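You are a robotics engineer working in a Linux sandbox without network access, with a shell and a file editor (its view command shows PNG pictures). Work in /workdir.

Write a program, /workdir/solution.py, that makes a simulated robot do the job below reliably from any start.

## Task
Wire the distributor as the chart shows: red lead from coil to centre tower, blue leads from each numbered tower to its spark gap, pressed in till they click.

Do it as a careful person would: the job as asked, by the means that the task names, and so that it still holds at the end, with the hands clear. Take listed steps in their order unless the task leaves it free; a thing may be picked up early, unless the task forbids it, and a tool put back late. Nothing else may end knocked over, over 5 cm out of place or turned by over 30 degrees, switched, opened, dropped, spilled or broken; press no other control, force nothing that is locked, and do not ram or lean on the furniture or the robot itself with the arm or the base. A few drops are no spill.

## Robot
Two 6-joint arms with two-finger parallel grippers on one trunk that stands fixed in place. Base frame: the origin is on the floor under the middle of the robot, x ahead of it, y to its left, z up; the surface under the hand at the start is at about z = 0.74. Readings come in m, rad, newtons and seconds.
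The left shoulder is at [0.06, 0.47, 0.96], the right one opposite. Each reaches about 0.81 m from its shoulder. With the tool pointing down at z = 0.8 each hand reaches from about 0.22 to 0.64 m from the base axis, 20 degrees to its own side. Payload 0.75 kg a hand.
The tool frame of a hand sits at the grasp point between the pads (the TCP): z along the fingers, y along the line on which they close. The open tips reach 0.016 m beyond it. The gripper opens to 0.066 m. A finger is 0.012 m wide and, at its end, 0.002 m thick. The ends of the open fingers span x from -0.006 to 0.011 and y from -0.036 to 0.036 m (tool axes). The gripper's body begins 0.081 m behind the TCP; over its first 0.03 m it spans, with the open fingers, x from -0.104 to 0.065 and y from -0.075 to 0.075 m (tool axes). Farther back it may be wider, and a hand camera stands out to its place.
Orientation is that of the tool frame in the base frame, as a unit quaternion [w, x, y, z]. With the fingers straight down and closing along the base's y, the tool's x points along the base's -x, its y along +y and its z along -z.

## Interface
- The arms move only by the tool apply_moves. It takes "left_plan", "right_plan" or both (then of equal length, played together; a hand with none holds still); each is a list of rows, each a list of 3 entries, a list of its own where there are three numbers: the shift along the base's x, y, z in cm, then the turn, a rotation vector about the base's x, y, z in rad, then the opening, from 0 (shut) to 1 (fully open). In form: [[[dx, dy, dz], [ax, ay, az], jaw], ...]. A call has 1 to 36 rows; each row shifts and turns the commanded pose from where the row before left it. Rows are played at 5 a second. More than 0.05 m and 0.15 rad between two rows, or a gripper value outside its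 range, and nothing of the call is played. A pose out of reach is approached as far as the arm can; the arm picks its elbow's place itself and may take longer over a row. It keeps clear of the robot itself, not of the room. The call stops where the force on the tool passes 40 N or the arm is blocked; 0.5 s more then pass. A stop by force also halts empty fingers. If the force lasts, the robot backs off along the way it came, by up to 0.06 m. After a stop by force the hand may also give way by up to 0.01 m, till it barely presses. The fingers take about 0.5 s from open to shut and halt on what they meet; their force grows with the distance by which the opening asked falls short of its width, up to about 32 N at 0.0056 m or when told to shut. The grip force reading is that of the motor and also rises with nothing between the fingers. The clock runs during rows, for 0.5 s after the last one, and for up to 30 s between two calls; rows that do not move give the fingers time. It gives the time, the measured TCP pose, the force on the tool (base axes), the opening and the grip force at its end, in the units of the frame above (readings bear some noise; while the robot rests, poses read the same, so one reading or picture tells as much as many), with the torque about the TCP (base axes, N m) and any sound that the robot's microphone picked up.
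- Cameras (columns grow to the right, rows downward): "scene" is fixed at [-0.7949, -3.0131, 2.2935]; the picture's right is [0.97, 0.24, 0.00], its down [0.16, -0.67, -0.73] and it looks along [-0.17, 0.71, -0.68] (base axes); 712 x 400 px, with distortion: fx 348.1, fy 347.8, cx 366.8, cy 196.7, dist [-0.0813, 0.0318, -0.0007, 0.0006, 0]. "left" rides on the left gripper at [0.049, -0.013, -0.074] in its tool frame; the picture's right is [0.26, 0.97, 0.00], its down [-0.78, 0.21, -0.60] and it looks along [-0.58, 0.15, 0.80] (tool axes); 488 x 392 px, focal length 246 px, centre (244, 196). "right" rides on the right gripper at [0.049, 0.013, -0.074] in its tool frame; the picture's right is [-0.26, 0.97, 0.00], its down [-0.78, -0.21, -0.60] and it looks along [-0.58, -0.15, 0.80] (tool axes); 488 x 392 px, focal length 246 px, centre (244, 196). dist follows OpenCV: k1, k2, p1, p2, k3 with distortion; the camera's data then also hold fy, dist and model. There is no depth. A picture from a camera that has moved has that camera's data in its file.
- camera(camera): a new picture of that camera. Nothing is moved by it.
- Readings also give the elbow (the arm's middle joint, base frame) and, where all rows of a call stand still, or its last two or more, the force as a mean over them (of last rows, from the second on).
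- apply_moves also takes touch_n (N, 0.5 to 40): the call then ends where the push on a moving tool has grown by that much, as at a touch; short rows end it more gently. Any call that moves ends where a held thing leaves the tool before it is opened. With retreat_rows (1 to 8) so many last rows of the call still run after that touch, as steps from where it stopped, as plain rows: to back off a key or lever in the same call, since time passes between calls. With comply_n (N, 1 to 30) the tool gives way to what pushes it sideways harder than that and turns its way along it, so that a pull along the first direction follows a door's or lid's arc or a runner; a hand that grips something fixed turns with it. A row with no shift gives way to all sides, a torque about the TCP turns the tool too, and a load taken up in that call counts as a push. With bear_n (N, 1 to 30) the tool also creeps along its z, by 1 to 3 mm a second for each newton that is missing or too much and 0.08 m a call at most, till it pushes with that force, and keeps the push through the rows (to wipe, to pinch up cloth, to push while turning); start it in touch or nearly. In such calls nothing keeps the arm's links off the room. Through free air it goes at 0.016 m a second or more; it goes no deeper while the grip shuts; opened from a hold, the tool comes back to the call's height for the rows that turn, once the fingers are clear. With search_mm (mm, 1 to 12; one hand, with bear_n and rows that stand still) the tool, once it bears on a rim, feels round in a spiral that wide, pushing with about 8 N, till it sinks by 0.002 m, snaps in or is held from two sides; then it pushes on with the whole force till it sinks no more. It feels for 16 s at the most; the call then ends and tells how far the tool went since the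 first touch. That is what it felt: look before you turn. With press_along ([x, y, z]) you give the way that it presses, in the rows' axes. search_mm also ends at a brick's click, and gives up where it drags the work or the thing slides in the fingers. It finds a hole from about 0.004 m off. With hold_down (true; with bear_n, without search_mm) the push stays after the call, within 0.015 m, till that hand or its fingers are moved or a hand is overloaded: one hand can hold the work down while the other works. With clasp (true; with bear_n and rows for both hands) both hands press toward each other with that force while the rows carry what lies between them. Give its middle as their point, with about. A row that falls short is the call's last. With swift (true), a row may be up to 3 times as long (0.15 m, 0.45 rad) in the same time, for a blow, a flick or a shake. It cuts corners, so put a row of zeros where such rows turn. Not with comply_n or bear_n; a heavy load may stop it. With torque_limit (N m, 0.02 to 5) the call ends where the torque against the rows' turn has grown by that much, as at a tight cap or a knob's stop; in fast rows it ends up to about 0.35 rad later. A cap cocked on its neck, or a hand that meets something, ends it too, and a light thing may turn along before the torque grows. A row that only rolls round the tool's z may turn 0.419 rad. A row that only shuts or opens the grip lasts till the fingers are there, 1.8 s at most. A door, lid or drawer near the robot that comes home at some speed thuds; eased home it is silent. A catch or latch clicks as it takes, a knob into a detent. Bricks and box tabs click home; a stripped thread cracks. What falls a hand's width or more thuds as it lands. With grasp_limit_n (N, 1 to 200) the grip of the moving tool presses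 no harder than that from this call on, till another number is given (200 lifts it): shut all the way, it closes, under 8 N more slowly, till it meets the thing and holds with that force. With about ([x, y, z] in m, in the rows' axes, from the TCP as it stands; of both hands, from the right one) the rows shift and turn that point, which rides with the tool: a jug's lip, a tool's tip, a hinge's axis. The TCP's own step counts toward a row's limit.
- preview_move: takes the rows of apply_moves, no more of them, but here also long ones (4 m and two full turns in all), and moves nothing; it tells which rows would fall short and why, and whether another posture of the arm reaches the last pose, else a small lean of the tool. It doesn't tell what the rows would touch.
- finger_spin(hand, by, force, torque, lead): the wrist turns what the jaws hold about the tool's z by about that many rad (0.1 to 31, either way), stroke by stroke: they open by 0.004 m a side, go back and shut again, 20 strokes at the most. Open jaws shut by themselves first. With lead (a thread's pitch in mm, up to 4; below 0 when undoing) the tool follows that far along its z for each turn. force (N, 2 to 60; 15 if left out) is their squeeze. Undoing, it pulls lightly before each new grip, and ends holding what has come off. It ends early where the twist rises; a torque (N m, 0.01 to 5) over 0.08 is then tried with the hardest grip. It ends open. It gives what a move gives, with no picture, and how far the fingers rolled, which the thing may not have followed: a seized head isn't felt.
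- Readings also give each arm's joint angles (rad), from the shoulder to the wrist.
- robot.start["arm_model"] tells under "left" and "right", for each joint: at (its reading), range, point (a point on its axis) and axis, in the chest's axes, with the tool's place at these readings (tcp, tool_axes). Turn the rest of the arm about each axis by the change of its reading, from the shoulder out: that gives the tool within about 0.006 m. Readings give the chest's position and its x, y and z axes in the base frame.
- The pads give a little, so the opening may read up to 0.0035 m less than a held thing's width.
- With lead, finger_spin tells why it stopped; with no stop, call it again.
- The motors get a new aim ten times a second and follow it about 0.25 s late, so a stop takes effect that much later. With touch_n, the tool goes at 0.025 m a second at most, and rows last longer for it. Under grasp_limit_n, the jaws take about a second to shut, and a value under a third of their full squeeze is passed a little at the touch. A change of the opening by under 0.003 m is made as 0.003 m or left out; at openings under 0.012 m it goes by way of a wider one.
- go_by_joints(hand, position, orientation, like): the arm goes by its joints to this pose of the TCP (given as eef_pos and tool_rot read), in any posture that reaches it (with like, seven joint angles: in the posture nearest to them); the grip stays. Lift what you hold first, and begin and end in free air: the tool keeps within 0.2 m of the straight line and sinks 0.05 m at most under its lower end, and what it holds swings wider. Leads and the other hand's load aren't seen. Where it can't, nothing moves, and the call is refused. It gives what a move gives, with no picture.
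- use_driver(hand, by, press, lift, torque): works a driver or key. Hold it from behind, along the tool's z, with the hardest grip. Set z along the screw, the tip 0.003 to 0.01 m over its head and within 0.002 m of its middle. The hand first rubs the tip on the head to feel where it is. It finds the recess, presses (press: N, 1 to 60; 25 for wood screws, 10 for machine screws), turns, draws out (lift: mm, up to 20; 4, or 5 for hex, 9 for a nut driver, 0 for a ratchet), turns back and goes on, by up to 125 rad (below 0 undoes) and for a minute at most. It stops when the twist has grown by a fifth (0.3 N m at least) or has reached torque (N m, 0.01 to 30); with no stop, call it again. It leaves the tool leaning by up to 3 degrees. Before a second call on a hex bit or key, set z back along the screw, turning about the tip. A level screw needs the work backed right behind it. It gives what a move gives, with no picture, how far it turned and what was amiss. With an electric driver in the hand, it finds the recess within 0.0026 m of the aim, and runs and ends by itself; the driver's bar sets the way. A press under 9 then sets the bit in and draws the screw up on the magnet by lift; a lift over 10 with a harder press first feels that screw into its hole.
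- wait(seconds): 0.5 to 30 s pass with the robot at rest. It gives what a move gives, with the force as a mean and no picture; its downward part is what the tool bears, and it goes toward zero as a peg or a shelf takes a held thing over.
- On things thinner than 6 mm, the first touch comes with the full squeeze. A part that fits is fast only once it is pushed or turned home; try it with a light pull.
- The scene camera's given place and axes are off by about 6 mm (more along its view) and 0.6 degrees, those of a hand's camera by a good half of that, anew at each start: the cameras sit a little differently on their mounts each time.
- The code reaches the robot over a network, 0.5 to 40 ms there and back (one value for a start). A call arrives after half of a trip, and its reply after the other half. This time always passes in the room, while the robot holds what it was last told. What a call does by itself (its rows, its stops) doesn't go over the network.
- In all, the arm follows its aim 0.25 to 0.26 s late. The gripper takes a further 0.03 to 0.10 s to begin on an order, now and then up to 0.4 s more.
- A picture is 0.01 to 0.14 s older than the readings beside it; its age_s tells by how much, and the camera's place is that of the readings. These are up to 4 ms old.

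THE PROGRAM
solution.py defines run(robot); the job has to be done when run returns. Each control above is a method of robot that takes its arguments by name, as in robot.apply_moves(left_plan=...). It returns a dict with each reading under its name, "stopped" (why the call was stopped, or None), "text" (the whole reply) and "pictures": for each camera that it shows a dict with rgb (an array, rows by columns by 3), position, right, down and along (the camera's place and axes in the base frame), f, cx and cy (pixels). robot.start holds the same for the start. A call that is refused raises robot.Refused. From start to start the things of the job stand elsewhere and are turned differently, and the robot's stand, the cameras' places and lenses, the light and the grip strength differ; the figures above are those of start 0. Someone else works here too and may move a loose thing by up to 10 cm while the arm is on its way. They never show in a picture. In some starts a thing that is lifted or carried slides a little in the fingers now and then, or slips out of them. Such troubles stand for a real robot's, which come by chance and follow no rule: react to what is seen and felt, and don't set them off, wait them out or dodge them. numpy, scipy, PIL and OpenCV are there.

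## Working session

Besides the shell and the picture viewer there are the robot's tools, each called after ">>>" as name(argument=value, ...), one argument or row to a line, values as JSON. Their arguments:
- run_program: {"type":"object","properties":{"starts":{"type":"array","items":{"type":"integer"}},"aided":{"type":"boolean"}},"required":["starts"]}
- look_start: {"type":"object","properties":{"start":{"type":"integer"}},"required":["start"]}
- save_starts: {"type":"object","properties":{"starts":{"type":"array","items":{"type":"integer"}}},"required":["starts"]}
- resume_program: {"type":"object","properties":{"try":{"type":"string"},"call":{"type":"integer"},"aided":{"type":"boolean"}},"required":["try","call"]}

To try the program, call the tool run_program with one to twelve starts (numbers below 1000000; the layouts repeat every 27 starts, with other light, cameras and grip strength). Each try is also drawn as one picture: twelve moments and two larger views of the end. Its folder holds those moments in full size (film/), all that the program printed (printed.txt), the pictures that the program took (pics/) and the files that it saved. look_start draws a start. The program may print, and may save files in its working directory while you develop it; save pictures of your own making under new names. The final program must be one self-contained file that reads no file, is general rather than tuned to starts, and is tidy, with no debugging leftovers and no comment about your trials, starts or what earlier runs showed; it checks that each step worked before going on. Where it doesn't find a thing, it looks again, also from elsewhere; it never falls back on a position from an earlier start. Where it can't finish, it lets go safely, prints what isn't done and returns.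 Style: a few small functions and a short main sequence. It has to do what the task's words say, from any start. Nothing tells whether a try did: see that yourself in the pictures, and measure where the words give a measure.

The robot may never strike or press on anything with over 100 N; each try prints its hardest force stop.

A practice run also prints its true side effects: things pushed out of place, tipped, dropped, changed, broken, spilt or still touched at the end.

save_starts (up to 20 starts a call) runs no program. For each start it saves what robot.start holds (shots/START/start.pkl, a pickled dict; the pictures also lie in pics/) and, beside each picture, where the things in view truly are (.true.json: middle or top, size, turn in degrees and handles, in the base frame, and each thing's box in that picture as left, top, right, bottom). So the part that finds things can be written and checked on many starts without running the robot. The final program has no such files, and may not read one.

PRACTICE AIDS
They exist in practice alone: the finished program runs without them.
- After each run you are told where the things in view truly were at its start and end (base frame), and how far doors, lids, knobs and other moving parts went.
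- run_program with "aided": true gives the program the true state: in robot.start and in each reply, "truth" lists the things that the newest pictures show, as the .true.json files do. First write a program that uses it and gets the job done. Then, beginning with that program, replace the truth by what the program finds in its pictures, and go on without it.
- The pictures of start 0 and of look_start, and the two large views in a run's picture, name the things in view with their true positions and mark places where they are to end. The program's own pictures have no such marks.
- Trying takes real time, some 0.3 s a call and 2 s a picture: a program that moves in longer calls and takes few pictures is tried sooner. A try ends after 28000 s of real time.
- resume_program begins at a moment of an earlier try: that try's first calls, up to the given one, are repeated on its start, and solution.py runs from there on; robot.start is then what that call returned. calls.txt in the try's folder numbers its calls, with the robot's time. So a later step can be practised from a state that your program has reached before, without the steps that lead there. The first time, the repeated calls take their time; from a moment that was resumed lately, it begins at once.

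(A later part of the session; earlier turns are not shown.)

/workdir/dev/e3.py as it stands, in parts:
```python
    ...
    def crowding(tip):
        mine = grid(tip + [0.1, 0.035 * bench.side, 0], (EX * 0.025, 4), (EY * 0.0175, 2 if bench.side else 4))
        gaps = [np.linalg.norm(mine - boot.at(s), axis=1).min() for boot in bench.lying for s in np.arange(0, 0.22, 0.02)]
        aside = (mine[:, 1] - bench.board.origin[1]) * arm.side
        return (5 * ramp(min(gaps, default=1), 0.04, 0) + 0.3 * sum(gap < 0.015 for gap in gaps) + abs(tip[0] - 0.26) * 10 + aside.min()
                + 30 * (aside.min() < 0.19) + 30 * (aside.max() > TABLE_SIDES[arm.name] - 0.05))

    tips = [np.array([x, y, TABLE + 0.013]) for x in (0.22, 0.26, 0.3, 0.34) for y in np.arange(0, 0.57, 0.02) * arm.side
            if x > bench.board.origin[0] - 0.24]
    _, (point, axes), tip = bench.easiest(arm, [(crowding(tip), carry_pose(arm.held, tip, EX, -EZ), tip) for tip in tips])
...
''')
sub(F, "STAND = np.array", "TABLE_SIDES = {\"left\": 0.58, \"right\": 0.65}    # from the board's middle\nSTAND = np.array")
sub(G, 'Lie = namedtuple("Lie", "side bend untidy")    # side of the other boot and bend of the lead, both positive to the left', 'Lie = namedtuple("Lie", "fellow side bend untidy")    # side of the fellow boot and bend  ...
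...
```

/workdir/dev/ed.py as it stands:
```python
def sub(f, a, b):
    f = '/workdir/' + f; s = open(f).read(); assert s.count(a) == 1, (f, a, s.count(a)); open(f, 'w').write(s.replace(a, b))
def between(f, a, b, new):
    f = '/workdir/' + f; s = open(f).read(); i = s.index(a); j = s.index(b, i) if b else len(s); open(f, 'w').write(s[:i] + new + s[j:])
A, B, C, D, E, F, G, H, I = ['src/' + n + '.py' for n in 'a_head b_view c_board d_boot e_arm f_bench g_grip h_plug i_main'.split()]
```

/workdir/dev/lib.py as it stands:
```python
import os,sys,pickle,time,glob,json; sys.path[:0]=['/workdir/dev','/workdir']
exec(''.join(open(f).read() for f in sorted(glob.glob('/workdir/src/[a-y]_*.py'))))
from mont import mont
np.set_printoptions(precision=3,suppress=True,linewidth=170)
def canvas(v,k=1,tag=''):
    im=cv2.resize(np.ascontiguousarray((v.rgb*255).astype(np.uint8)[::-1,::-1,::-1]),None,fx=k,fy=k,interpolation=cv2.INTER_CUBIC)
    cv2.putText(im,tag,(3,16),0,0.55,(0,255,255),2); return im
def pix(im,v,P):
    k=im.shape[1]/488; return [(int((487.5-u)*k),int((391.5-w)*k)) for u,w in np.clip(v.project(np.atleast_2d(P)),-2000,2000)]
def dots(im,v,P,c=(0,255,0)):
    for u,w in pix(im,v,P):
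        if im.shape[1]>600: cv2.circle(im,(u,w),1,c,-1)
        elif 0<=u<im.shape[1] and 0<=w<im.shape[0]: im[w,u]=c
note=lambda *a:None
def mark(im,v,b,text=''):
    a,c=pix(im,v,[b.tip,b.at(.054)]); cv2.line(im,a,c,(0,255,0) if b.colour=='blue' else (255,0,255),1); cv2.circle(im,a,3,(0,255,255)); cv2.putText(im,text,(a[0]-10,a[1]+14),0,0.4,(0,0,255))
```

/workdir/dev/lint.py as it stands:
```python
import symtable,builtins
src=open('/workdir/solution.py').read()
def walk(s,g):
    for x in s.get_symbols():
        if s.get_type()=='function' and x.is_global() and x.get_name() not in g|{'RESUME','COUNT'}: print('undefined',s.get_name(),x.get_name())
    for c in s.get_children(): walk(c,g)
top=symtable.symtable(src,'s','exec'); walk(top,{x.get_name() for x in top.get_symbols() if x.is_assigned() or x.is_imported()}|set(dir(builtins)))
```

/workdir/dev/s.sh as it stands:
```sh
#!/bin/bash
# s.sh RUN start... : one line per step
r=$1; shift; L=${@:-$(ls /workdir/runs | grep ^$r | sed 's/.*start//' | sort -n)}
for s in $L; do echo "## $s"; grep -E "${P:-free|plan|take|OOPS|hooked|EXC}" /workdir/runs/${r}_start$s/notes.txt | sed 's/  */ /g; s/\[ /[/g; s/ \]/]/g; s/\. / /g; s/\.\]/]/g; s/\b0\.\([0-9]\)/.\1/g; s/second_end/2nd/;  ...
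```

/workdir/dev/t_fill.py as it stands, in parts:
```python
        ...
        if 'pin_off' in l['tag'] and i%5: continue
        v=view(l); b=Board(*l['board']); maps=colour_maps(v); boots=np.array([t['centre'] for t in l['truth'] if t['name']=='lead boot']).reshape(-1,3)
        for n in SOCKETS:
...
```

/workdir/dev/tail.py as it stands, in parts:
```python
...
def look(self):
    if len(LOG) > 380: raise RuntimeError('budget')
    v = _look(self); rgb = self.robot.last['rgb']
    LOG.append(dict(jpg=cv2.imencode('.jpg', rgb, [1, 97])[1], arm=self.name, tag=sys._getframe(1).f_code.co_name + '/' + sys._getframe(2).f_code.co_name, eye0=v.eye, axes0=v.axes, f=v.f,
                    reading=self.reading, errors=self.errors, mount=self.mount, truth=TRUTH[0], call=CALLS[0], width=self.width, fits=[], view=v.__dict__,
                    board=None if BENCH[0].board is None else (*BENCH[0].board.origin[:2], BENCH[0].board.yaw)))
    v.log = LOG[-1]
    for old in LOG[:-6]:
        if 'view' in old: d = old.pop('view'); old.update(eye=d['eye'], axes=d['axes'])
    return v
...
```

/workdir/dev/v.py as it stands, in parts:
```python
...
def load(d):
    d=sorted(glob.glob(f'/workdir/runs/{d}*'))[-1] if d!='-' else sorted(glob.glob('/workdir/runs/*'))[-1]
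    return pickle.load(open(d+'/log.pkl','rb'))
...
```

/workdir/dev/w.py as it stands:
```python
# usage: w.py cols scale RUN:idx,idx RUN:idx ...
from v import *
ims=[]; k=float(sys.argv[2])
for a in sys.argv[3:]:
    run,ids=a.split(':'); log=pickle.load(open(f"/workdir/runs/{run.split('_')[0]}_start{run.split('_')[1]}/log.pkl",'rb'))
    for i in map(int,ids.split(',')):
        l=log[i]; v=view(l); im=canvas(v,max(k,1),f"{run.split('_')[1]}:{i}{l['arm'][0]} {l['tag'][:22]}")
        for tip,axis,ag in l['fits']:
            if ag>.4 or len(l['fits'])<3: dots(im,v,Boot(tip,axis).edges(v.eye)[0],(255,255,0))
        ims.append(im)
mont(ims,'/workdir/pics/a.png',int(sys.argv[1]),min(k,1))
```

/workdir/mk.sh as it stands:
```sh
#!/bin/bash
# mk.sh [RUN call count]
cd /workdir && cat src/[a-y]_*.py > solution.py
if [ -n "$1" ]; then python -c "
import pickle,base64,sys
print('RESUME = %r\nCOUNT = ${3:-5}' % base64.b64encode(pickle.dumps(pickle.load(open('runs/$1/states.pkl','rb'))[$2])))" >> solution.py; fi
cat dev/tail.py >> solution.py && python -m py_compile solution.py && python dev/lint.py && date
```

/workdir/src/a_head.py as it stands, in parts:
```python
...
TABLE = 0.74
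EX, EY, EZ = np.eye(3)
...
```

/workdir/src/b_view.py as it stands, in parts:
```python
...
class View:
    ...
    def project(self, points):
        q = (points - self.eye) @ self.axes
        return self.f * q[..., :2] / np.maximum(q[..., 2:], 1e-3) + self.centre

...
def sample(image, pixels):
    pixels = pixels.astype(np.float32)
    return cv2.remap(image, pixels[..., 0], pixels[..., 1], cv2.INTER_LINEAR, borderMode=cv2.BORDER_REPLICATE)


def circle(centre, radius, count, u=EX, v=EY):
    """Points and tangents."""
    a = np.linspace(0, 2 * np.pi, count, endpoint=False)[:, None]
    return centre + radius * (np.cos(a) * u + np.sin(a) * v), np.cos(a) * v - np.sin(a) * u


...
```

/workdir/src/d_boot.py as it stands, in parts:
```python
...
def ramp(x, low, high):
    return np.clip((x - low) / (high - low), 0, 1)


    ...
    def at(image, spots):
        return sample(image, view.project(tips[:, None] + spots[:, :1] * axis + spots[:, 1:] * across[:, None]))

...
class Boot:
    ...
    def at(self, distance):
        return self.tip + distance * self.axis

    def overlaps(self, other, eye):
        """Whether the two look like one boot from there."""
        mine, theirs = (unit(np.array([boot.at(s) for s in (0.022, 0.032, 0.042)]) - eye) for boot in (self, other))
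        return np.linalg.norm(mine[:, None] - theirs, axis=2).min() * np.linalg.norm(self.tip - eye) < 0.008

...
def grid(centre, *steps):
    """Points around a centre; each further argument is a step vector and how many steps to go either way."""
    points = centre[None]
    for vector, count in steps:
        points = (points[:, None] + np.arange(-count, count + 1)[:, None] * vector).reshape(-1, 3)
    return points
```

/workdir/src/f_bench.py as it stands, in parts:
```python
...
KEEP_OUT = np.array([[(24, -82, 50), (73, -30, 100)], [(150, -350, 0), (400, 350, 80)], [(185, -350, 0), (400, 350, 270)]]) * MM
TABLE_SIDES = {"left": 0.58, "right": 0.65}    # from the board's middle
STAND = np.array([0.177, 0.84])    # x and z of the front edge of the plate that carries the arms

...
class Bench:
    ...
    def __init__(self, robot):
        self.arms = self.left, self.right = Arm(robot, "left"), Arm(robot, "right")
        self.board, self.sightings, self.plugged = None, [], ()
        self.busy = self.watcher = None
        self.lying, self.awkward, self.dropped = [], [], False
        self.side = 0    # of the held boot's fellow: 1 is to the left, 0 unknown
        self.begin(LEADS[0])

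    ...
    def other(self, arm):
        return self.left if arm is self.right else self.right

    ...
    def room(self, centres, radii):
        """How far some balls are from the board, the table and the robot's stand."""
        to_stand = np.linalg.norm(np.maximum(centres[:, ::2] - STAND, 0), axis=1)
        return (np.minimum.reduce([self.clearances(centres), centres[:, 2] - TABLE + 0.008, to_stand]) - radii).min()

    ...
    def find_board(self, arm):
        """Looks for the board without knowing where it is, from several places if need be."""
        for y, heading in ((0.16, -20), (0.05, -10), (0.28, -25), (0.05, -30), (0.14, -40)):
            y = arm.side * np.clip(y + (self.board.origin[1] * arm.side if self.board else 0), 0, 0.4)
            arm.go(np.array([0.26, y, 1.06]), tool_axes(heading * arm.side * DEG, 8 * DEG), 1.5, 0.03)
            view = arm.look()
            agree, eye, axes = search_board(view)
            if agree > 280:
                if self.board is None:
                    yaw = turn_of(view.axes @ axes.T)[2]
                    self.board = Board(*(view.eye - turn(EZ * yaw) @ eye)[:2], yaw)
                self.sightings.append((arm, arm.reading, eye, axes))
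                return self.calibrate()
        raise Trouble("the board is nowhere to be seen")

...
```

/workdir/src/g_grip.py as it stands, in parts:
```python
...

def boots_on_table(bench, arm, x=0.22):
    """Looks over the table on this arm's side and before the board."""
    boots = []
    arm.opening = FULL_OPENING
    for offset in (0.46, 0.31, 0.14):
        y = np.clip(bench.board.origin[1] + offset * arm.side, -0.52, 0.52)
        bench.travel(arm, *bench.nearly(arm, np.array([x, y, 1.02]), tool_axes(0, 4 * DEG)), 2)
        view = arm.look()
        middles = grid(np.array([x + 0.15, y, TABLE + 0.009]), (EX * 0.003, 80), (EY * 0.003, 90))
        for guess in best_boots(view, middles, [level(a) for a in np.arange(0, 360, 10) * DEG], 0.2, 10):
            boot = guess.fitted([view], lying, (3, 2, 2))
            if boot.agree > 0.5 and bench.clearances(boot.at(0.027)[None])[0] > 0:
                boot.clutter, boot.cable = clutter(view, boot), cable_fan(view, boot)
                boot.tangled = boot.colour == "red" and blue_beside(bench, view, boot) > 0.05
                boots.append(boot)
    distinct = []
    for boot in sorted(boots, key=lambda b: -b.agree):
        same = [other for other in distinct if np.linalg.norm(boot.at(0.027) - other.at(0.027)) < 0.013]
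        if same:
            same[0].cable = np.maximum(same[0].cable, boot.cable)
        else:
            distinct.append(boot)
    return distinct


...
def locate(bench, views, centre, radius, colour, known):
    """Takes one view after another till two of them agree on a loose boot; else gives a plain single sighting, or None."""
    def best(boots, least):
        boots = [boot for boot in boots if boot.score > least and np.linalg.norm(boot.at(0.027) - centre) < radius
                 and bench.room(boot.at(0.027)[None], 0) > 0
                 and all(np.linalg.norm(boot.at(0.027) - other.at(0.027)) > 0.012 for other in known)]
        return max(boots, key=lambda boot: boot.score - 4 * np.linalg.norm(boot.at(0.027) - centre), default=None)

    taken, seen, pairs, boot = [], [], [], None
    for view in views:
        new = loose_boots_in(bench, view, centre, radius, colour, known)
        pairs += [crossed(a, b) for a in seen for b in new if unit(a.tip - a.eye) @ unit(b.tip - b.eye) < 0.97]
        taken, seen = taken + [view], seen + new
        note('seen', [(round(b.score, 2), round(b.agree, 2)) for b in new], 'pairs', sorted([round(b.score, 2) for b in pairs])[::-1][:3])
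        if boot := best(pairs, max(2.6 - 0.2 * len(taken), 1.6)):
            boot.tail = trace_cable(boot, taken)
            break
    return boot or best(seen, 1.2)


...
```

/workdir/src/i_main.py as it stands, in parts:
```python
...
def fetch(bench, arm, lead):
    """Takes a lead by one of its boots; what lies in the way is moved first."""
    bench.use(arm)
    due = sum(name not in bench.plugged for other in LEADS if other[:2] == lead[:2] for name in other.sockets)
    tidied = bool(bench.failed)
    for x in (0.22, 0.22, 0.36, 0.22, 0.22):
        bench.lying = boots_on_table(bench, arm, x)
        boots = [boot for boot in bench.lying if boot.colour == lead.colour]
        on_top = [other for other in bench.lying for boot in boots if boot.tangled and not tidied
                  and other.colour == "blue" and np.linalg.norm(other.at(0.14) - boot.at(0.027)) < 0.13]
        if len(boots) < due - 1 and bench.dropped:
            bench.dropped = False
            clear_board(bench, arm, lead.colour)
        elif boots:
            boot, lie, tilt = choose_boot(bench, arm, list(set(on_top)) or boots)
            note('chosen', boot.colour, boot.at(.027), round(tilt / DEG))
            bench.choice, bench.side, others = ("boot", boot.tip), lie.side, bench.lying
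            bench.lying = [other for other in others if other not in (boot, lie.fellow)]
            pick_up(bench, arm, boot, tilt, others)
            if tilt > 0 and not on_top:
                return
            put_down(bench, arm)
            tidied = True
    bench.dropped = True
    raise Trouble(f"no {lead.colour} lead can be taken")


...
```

```bash
cd /workdir && P="PUT|side|take|OOPS|draw|cable|EXC|!!" W=200 dev/s.sh 033 | sed 's/ ((.*//; '; grep -h draw runs/033*/notes.txt | sed 's/\.00//g'
```

```text
## 15
p15 PUT -1.00 [.261 -.42 .752]
p21 side -1.00
p55 take r [2 -65 18] [.41 -.89 .2] $28.59 h -6 -.93 38 28 ()
p58 !! False (stopped in row 17 (right hand): the force on the tool passed its limit at 40 N ; the commanded pose is now the measured one)
p58 OOPS the right arm stop row 1 2nd/take_loose/go/move/follow/command
p64 take l [-16 -31 36] [.34 .75 .57] $25.27 h 71 -.82 22 28 ()
p67 OOPS something is in the left hand's way 2nd/take_loose/go
p68 !! False (stopped in row 9 (left hand): the force on the tool passed its limit at 48 N ; the commanded pose is now the measured one)
p87 OOPS the free boot for the tower 2 can't be found 2nd
## 17
p15 PUT -1.00 [.259 -.199 .753]
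p21 side -1.00
p38 draw right -4.76 68
p38 cable 5.10
p40 take l [-91 -86 67] [.65 .12 .75] $8.40 h -9 -.64 30 28
## 24
p15 PUT -1.00 [.261 -.34 .754]
p21 side -1.00
p40 draw right -4.91 60
p40 cable 4.80
p42 take r [-10 -77 40] [.24 .13 .96] $12.08 h 85 -.15 38 28
c123 p38 draw right -4.76 68 ((-5 -44 14) (28 -44 154) (-19 -97 83) (-76 -109 83) (-127 -81 83) (-127 -81 1))
c126 p40 draw right -4.91 60 ((-12 -50 14) (24 -52 153) (6 -74 83) (-4 -85 83) (-15 -95 83) (-15 -95 15))
```

```bash
cd /workdir/dev && grep -E "seen|chosen" ../runs/033_start15/notes.txt | head -14 | cut -c1-120; python w.py 4 0.8 033_15:16,17,19,37,38,39,40,41
```

```text
c38 p12 chosen blue [ 0.299 -0.137  0.747] 30
c63 p18 chosen blue [ 0.277 -0.267  0.747] 38
c111 p31 seen () pairs ()
c113 p32 seen ((1.02 0.76)) pairs ()
c115 p33 seen ((0.67 0.52)) pairs (-0.09)
c117 p34 seen ((1.07 0.55)) pairs (0.85 -0.09)
c119 p35 seen ((1.03 0.60)) pairs (0.85 0.58 0.28)
c122 p36 seen ((0.72 0.46)) pairs ()
c124 p37 seen ((1.58 0.91) (0.65 0.40)) pairs (-5.23 -8.05)
c126 p38 seen ((2.07 0.94)) pairs (3.25 -1.82 -5.23)
c128 p39 seen ((1.01 0.65)) pairs (3.25 0.29 -1.82)
c131 p40 seen ((0.61 0.53)) pairs (3.25 1.21 0.59)
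c133 p41 seen ((0.64 0.54)) pairs ()
c135 p42 seen ((0.86 0.65)) pairs (-4.40)
```

View /workdir/pics/a.png

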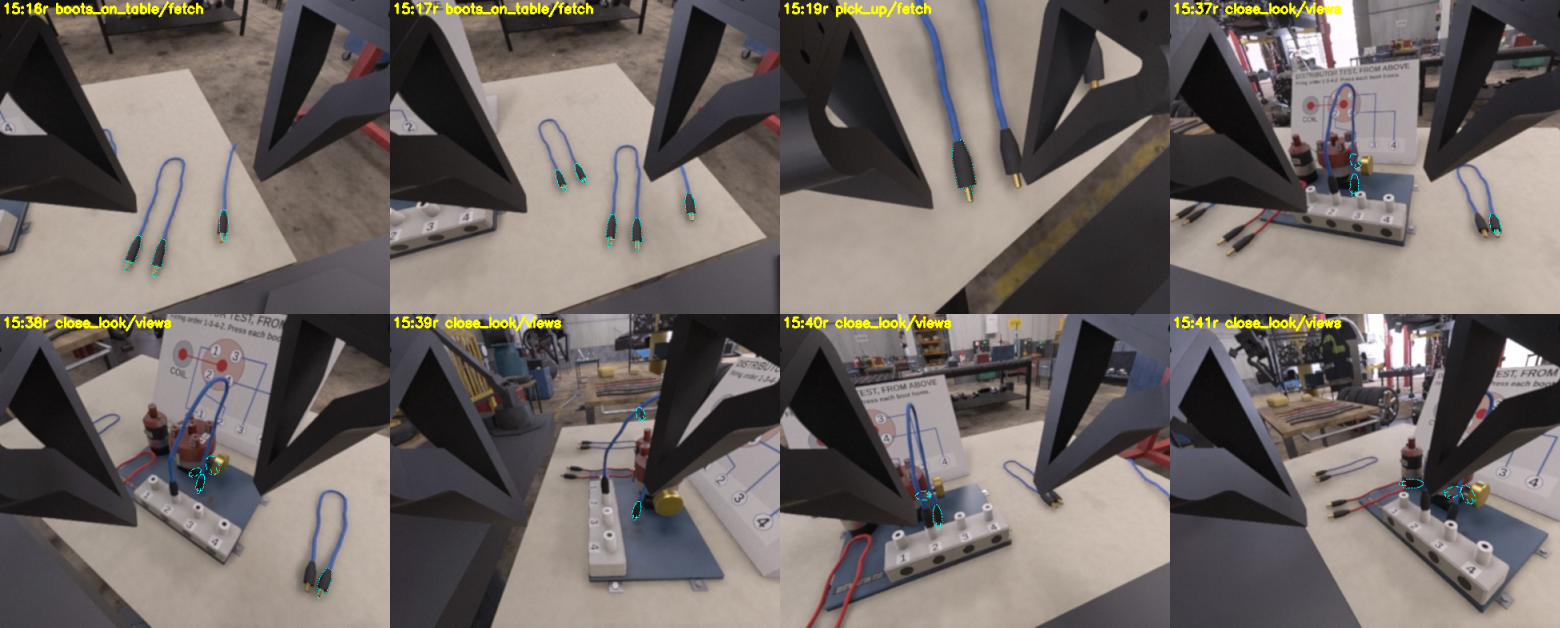

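```bash
cd /workdir/dev && cat > e4.py <<'EOF'
from ed import *
sub(G, '''def boots_on_table(bench, arm, x=0.22):
    """Looks over the table on this arm's side and before the board."""
    boots = []
''', '''def table_top(views):
    """Points that some view shows to be on the table, which is lighter than the floor."""
    points = []
    for view in views:
        spots = grid(np.array([0.36, view.eye[1], TABLE]), (EX * 0.01, 22), (EY * 0.01, 30))
        spots = spots[((view.project(spots) > 0) & (view.project(spots) < view.size)).all(axis=1)]
        light = sample(cv2.medianBlur(view.lab[..., 0].astype(np.uint8), 21), view.project(spots)[None])[0]
        points.append(spots[light > 0.8 * np.percentile(light, 85)])
    return np.vstack(points)


def boots_on_table(bench, arm, x=0.22):
    """Looks over the table on this arm's side and before the board."""
    boots, views = [], []
''')
sub(G, '''        view = arm.look()
        middles = grid(np.array([x + 0.15''', '''        views.append(view := arm.look())
        middles = grid(np.array([x + 0.15''')
sub(G, "    distinct = []\n", "    bench.table, distinct = table_top(views), []\n")
sub(G, '''        aside = (mine[:, 1] - bench.board.origin[1]) * arm.side
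        return (5 * ramp(min(gaps, default=1), 0.04, 0) + 0.3 * sum(gap < 0.015 for gap in gaps) + abs(tip[0] - 0.26) * 10 + aside.min()
                + 30 * (aside.min() < 0.19) + 30 * (aside.max() > TABLE_SIDES[arm.name] - 0.05))
''', '''        aside = ((mine[:, 1] - bench.board.origin[1]) * arm.side).min()
        overhang = cdist(mine + [-0.02, 0.05 * arm.side, -0.013], bench.table).min(axis=1).max()
        return (5 * ramp(min(gaps, default=1), 0.04, 0) + 0.3 * sum(gap < 0.015 for gap in gaps) + abs(tip[0] - 0.26) * 10 + aside
                + 30 * ramp(aside, 0.2, 0.16) + 400 * max(overhang - 0.015, 0))
''')
sub(F, "TABLE_SIDES = {\"left\": 0.58, \"right\": 0.65}    # from the board's middle\n", "")
sub(F, "self.busy = self.watcher = None", "self.busy = self.watcher = self.table = None")
EOF
python e4.py && cat > t_table.py <<'EOF'
from v import *
ims=[]
for r in ('033_start15','032_start4','032_start5','031_start0','031_start10','031_start18','031_start6','031_start22'):
    log=pickle.load(open(f'../runs/{r}/log.pkl','rb')); im=np.zeros((130,380,3),np.uint8); P=lambda p:(int(190-p[1]*220),int(145-p[0]*220))
    for arm in('left','right'):
        ls=[l for l in log if l['tag'].startswith('boots_on') and l['arm']==arm][:3]
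        if ls:
            for p in table_top([view(l) for l in ls]): cv2.circle(im,P(p),1,(200,200,200),-1)
            for t in ls[1]['truth']:
                if t['name']=='lead boot': cv2.circle(im,P(t['centre']),2,(0,0,255),-1)
            b=ls[0]['board']; cv2.rectangle(im,P((b[0]-.1,b[1]-.16)),P((b[0]+.1,b[1]+.16)),(255,100,0))
    cv2.putText(im,r[9:],(3,125),0,.5,(0,255,255)); ims.append(im)
cv2.imwrite('../pics/a.png',np.vstack([np.hstack(ims[i:i+2]) for i in range(0,8,2)]))
EOF
python t_table.py
```

```text
(no output)
```

View /workdir/pics/a.png

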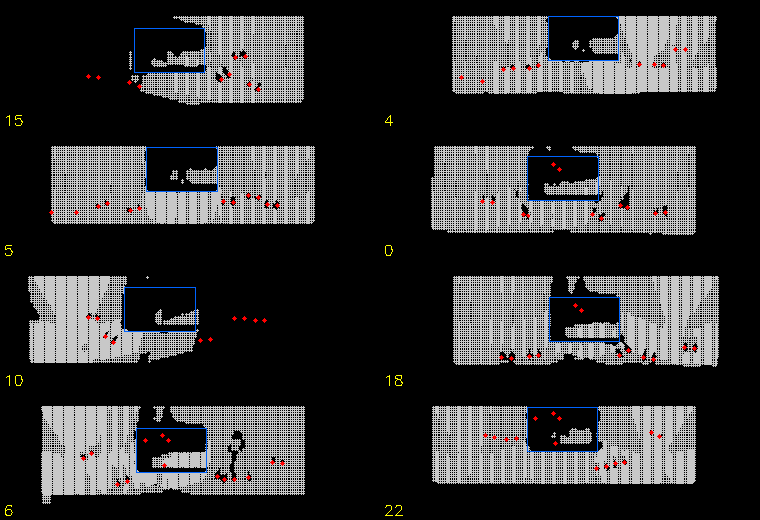

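```bash
cd /workdir/dev && cat > e5.py <<'EOF'
from ed import *
between(G, 'def table_top', 'def boots_on_table', '')
sub(G, "    boots, views = [], []\n", "    boots = []\n")
sub(G, "views.append(view := arm.look())", "view = arm.look()")
sub(G, "    bench.table, distinct = table_top(views), []\n", "    distinct = []\n")
between(G, "        aside = ((mine", "\n    tips = [np.array([x, y, TABLE + 0.013])", '''        aside = (mine[:, 1] - bench.board.origin[1]) * arm.side
        return (5 * ramp(min(gaps, default=1), 0.04, 0) + 0.3 * sum(gap < 0.015 for gap in gaps) + abs(tip[0] - 0.26) * 10
                + aside.min() + 30 * ramp(aside.min(), 0.2, 0.16) + 1000 * max(aside.max() + 0.08 - TABLE_EDGES[1], 0))
''')
sub(G, "if x > bench.board.origin[0] - 0.24]", "if x > bench.board.origin[0] - TABLE_EDGES[0] + 0.01]")
sub(F, "STAND = np.array", "TABLE_EDGES = 0.25, 0.6            # before the board's middle, and on either side of it\nSTAND = np.array")
sub(F, "self.busy = self.watcher = self.table = None", "self.busy = self.watcher = None")
EOF
python e5.py; python w.py 5 0.62 033_15:31,32,33,34,35; grep -E "seen|take" ../runs/033_start15/notes.txt | sed -n 13,27p | cut -c1-100
```

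```text
c137 p43 seen () pairs (-4.40)
c139 p44 seen () pairs (-4.40)
c141 p45 seen () pairs (-4.40)
c144 p46 seen () pairs ()
c146 p47 seen () pairs ()
c148 p48 seen () pairs ()
c150 p49 seen () pairs ()
c153 p50 seen ((1.27 0.84)) pairs ()
c156 p51 seen () pairs ()
c159 p52 seen ((0.92 0.80)) pairs ()
c162 p53 seen () pairs ()
c164 p54 seen ((0.82 0.54)) pairs (-0.44)
c168 p55 seen ((0.73 0.42)) pairs (1.03 -0.44 -0.93)
c168 p55 take r [  2. -65.  18.] [ 0.41 -0.89  0.2 ] cost 28.59 h -6 -0.93 38 28 ()
c176 p58 OOPS the right arm did not get through its move (stopped in row 1 second_end/take_loose/go/
```

View /workdir/pics/a.png

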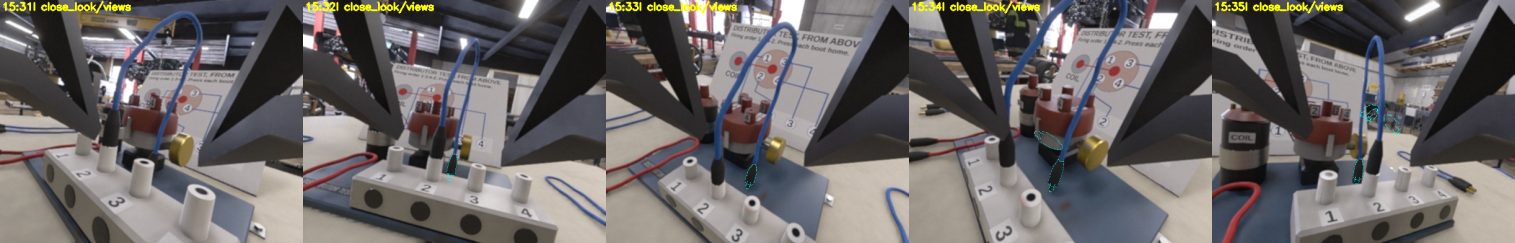

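```bash
cd /workdir/dev && cat > e6.py <<'EOF'
from ed import *
between(G, '    def best(boots, least):', '    taken, seen, pairs, boot', '''    def merit(boot):
        witnesses = sum(boot.overlaps(other, other.eye) and boot.axis @ other.axis > 0.6 for other in seen)
        return boot.score + 0.4 * max(witnesses - 2, 0)

    def best(boots, least):
        boots = [boot for boot in boots if merit(boot) > least and np.linalg.norm(boot.at(0.027) - centre) < radius
                 and bench.room(boot.at(0.027)[None], 0) > 0
                 and all(np.linalg.norm(boot.at(0.027) - other.at(0.027)) > 0.012 for other in known)]
        return max(boots, key=lambda boot: merit(boot) - 4 * np.linalg.norm(boot.at(0.027) - centre), default=None)

''')
sub(G, 'best(seen, 1.2)', 'best(seen, 1.3)')
EOF
python e6.py; cd .. && sed -i 's/len(LOG) > 380/len(LOG) > 400/' dev/tail.py && ./mk.sh
```

```text
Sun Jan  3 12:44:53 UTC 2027
```

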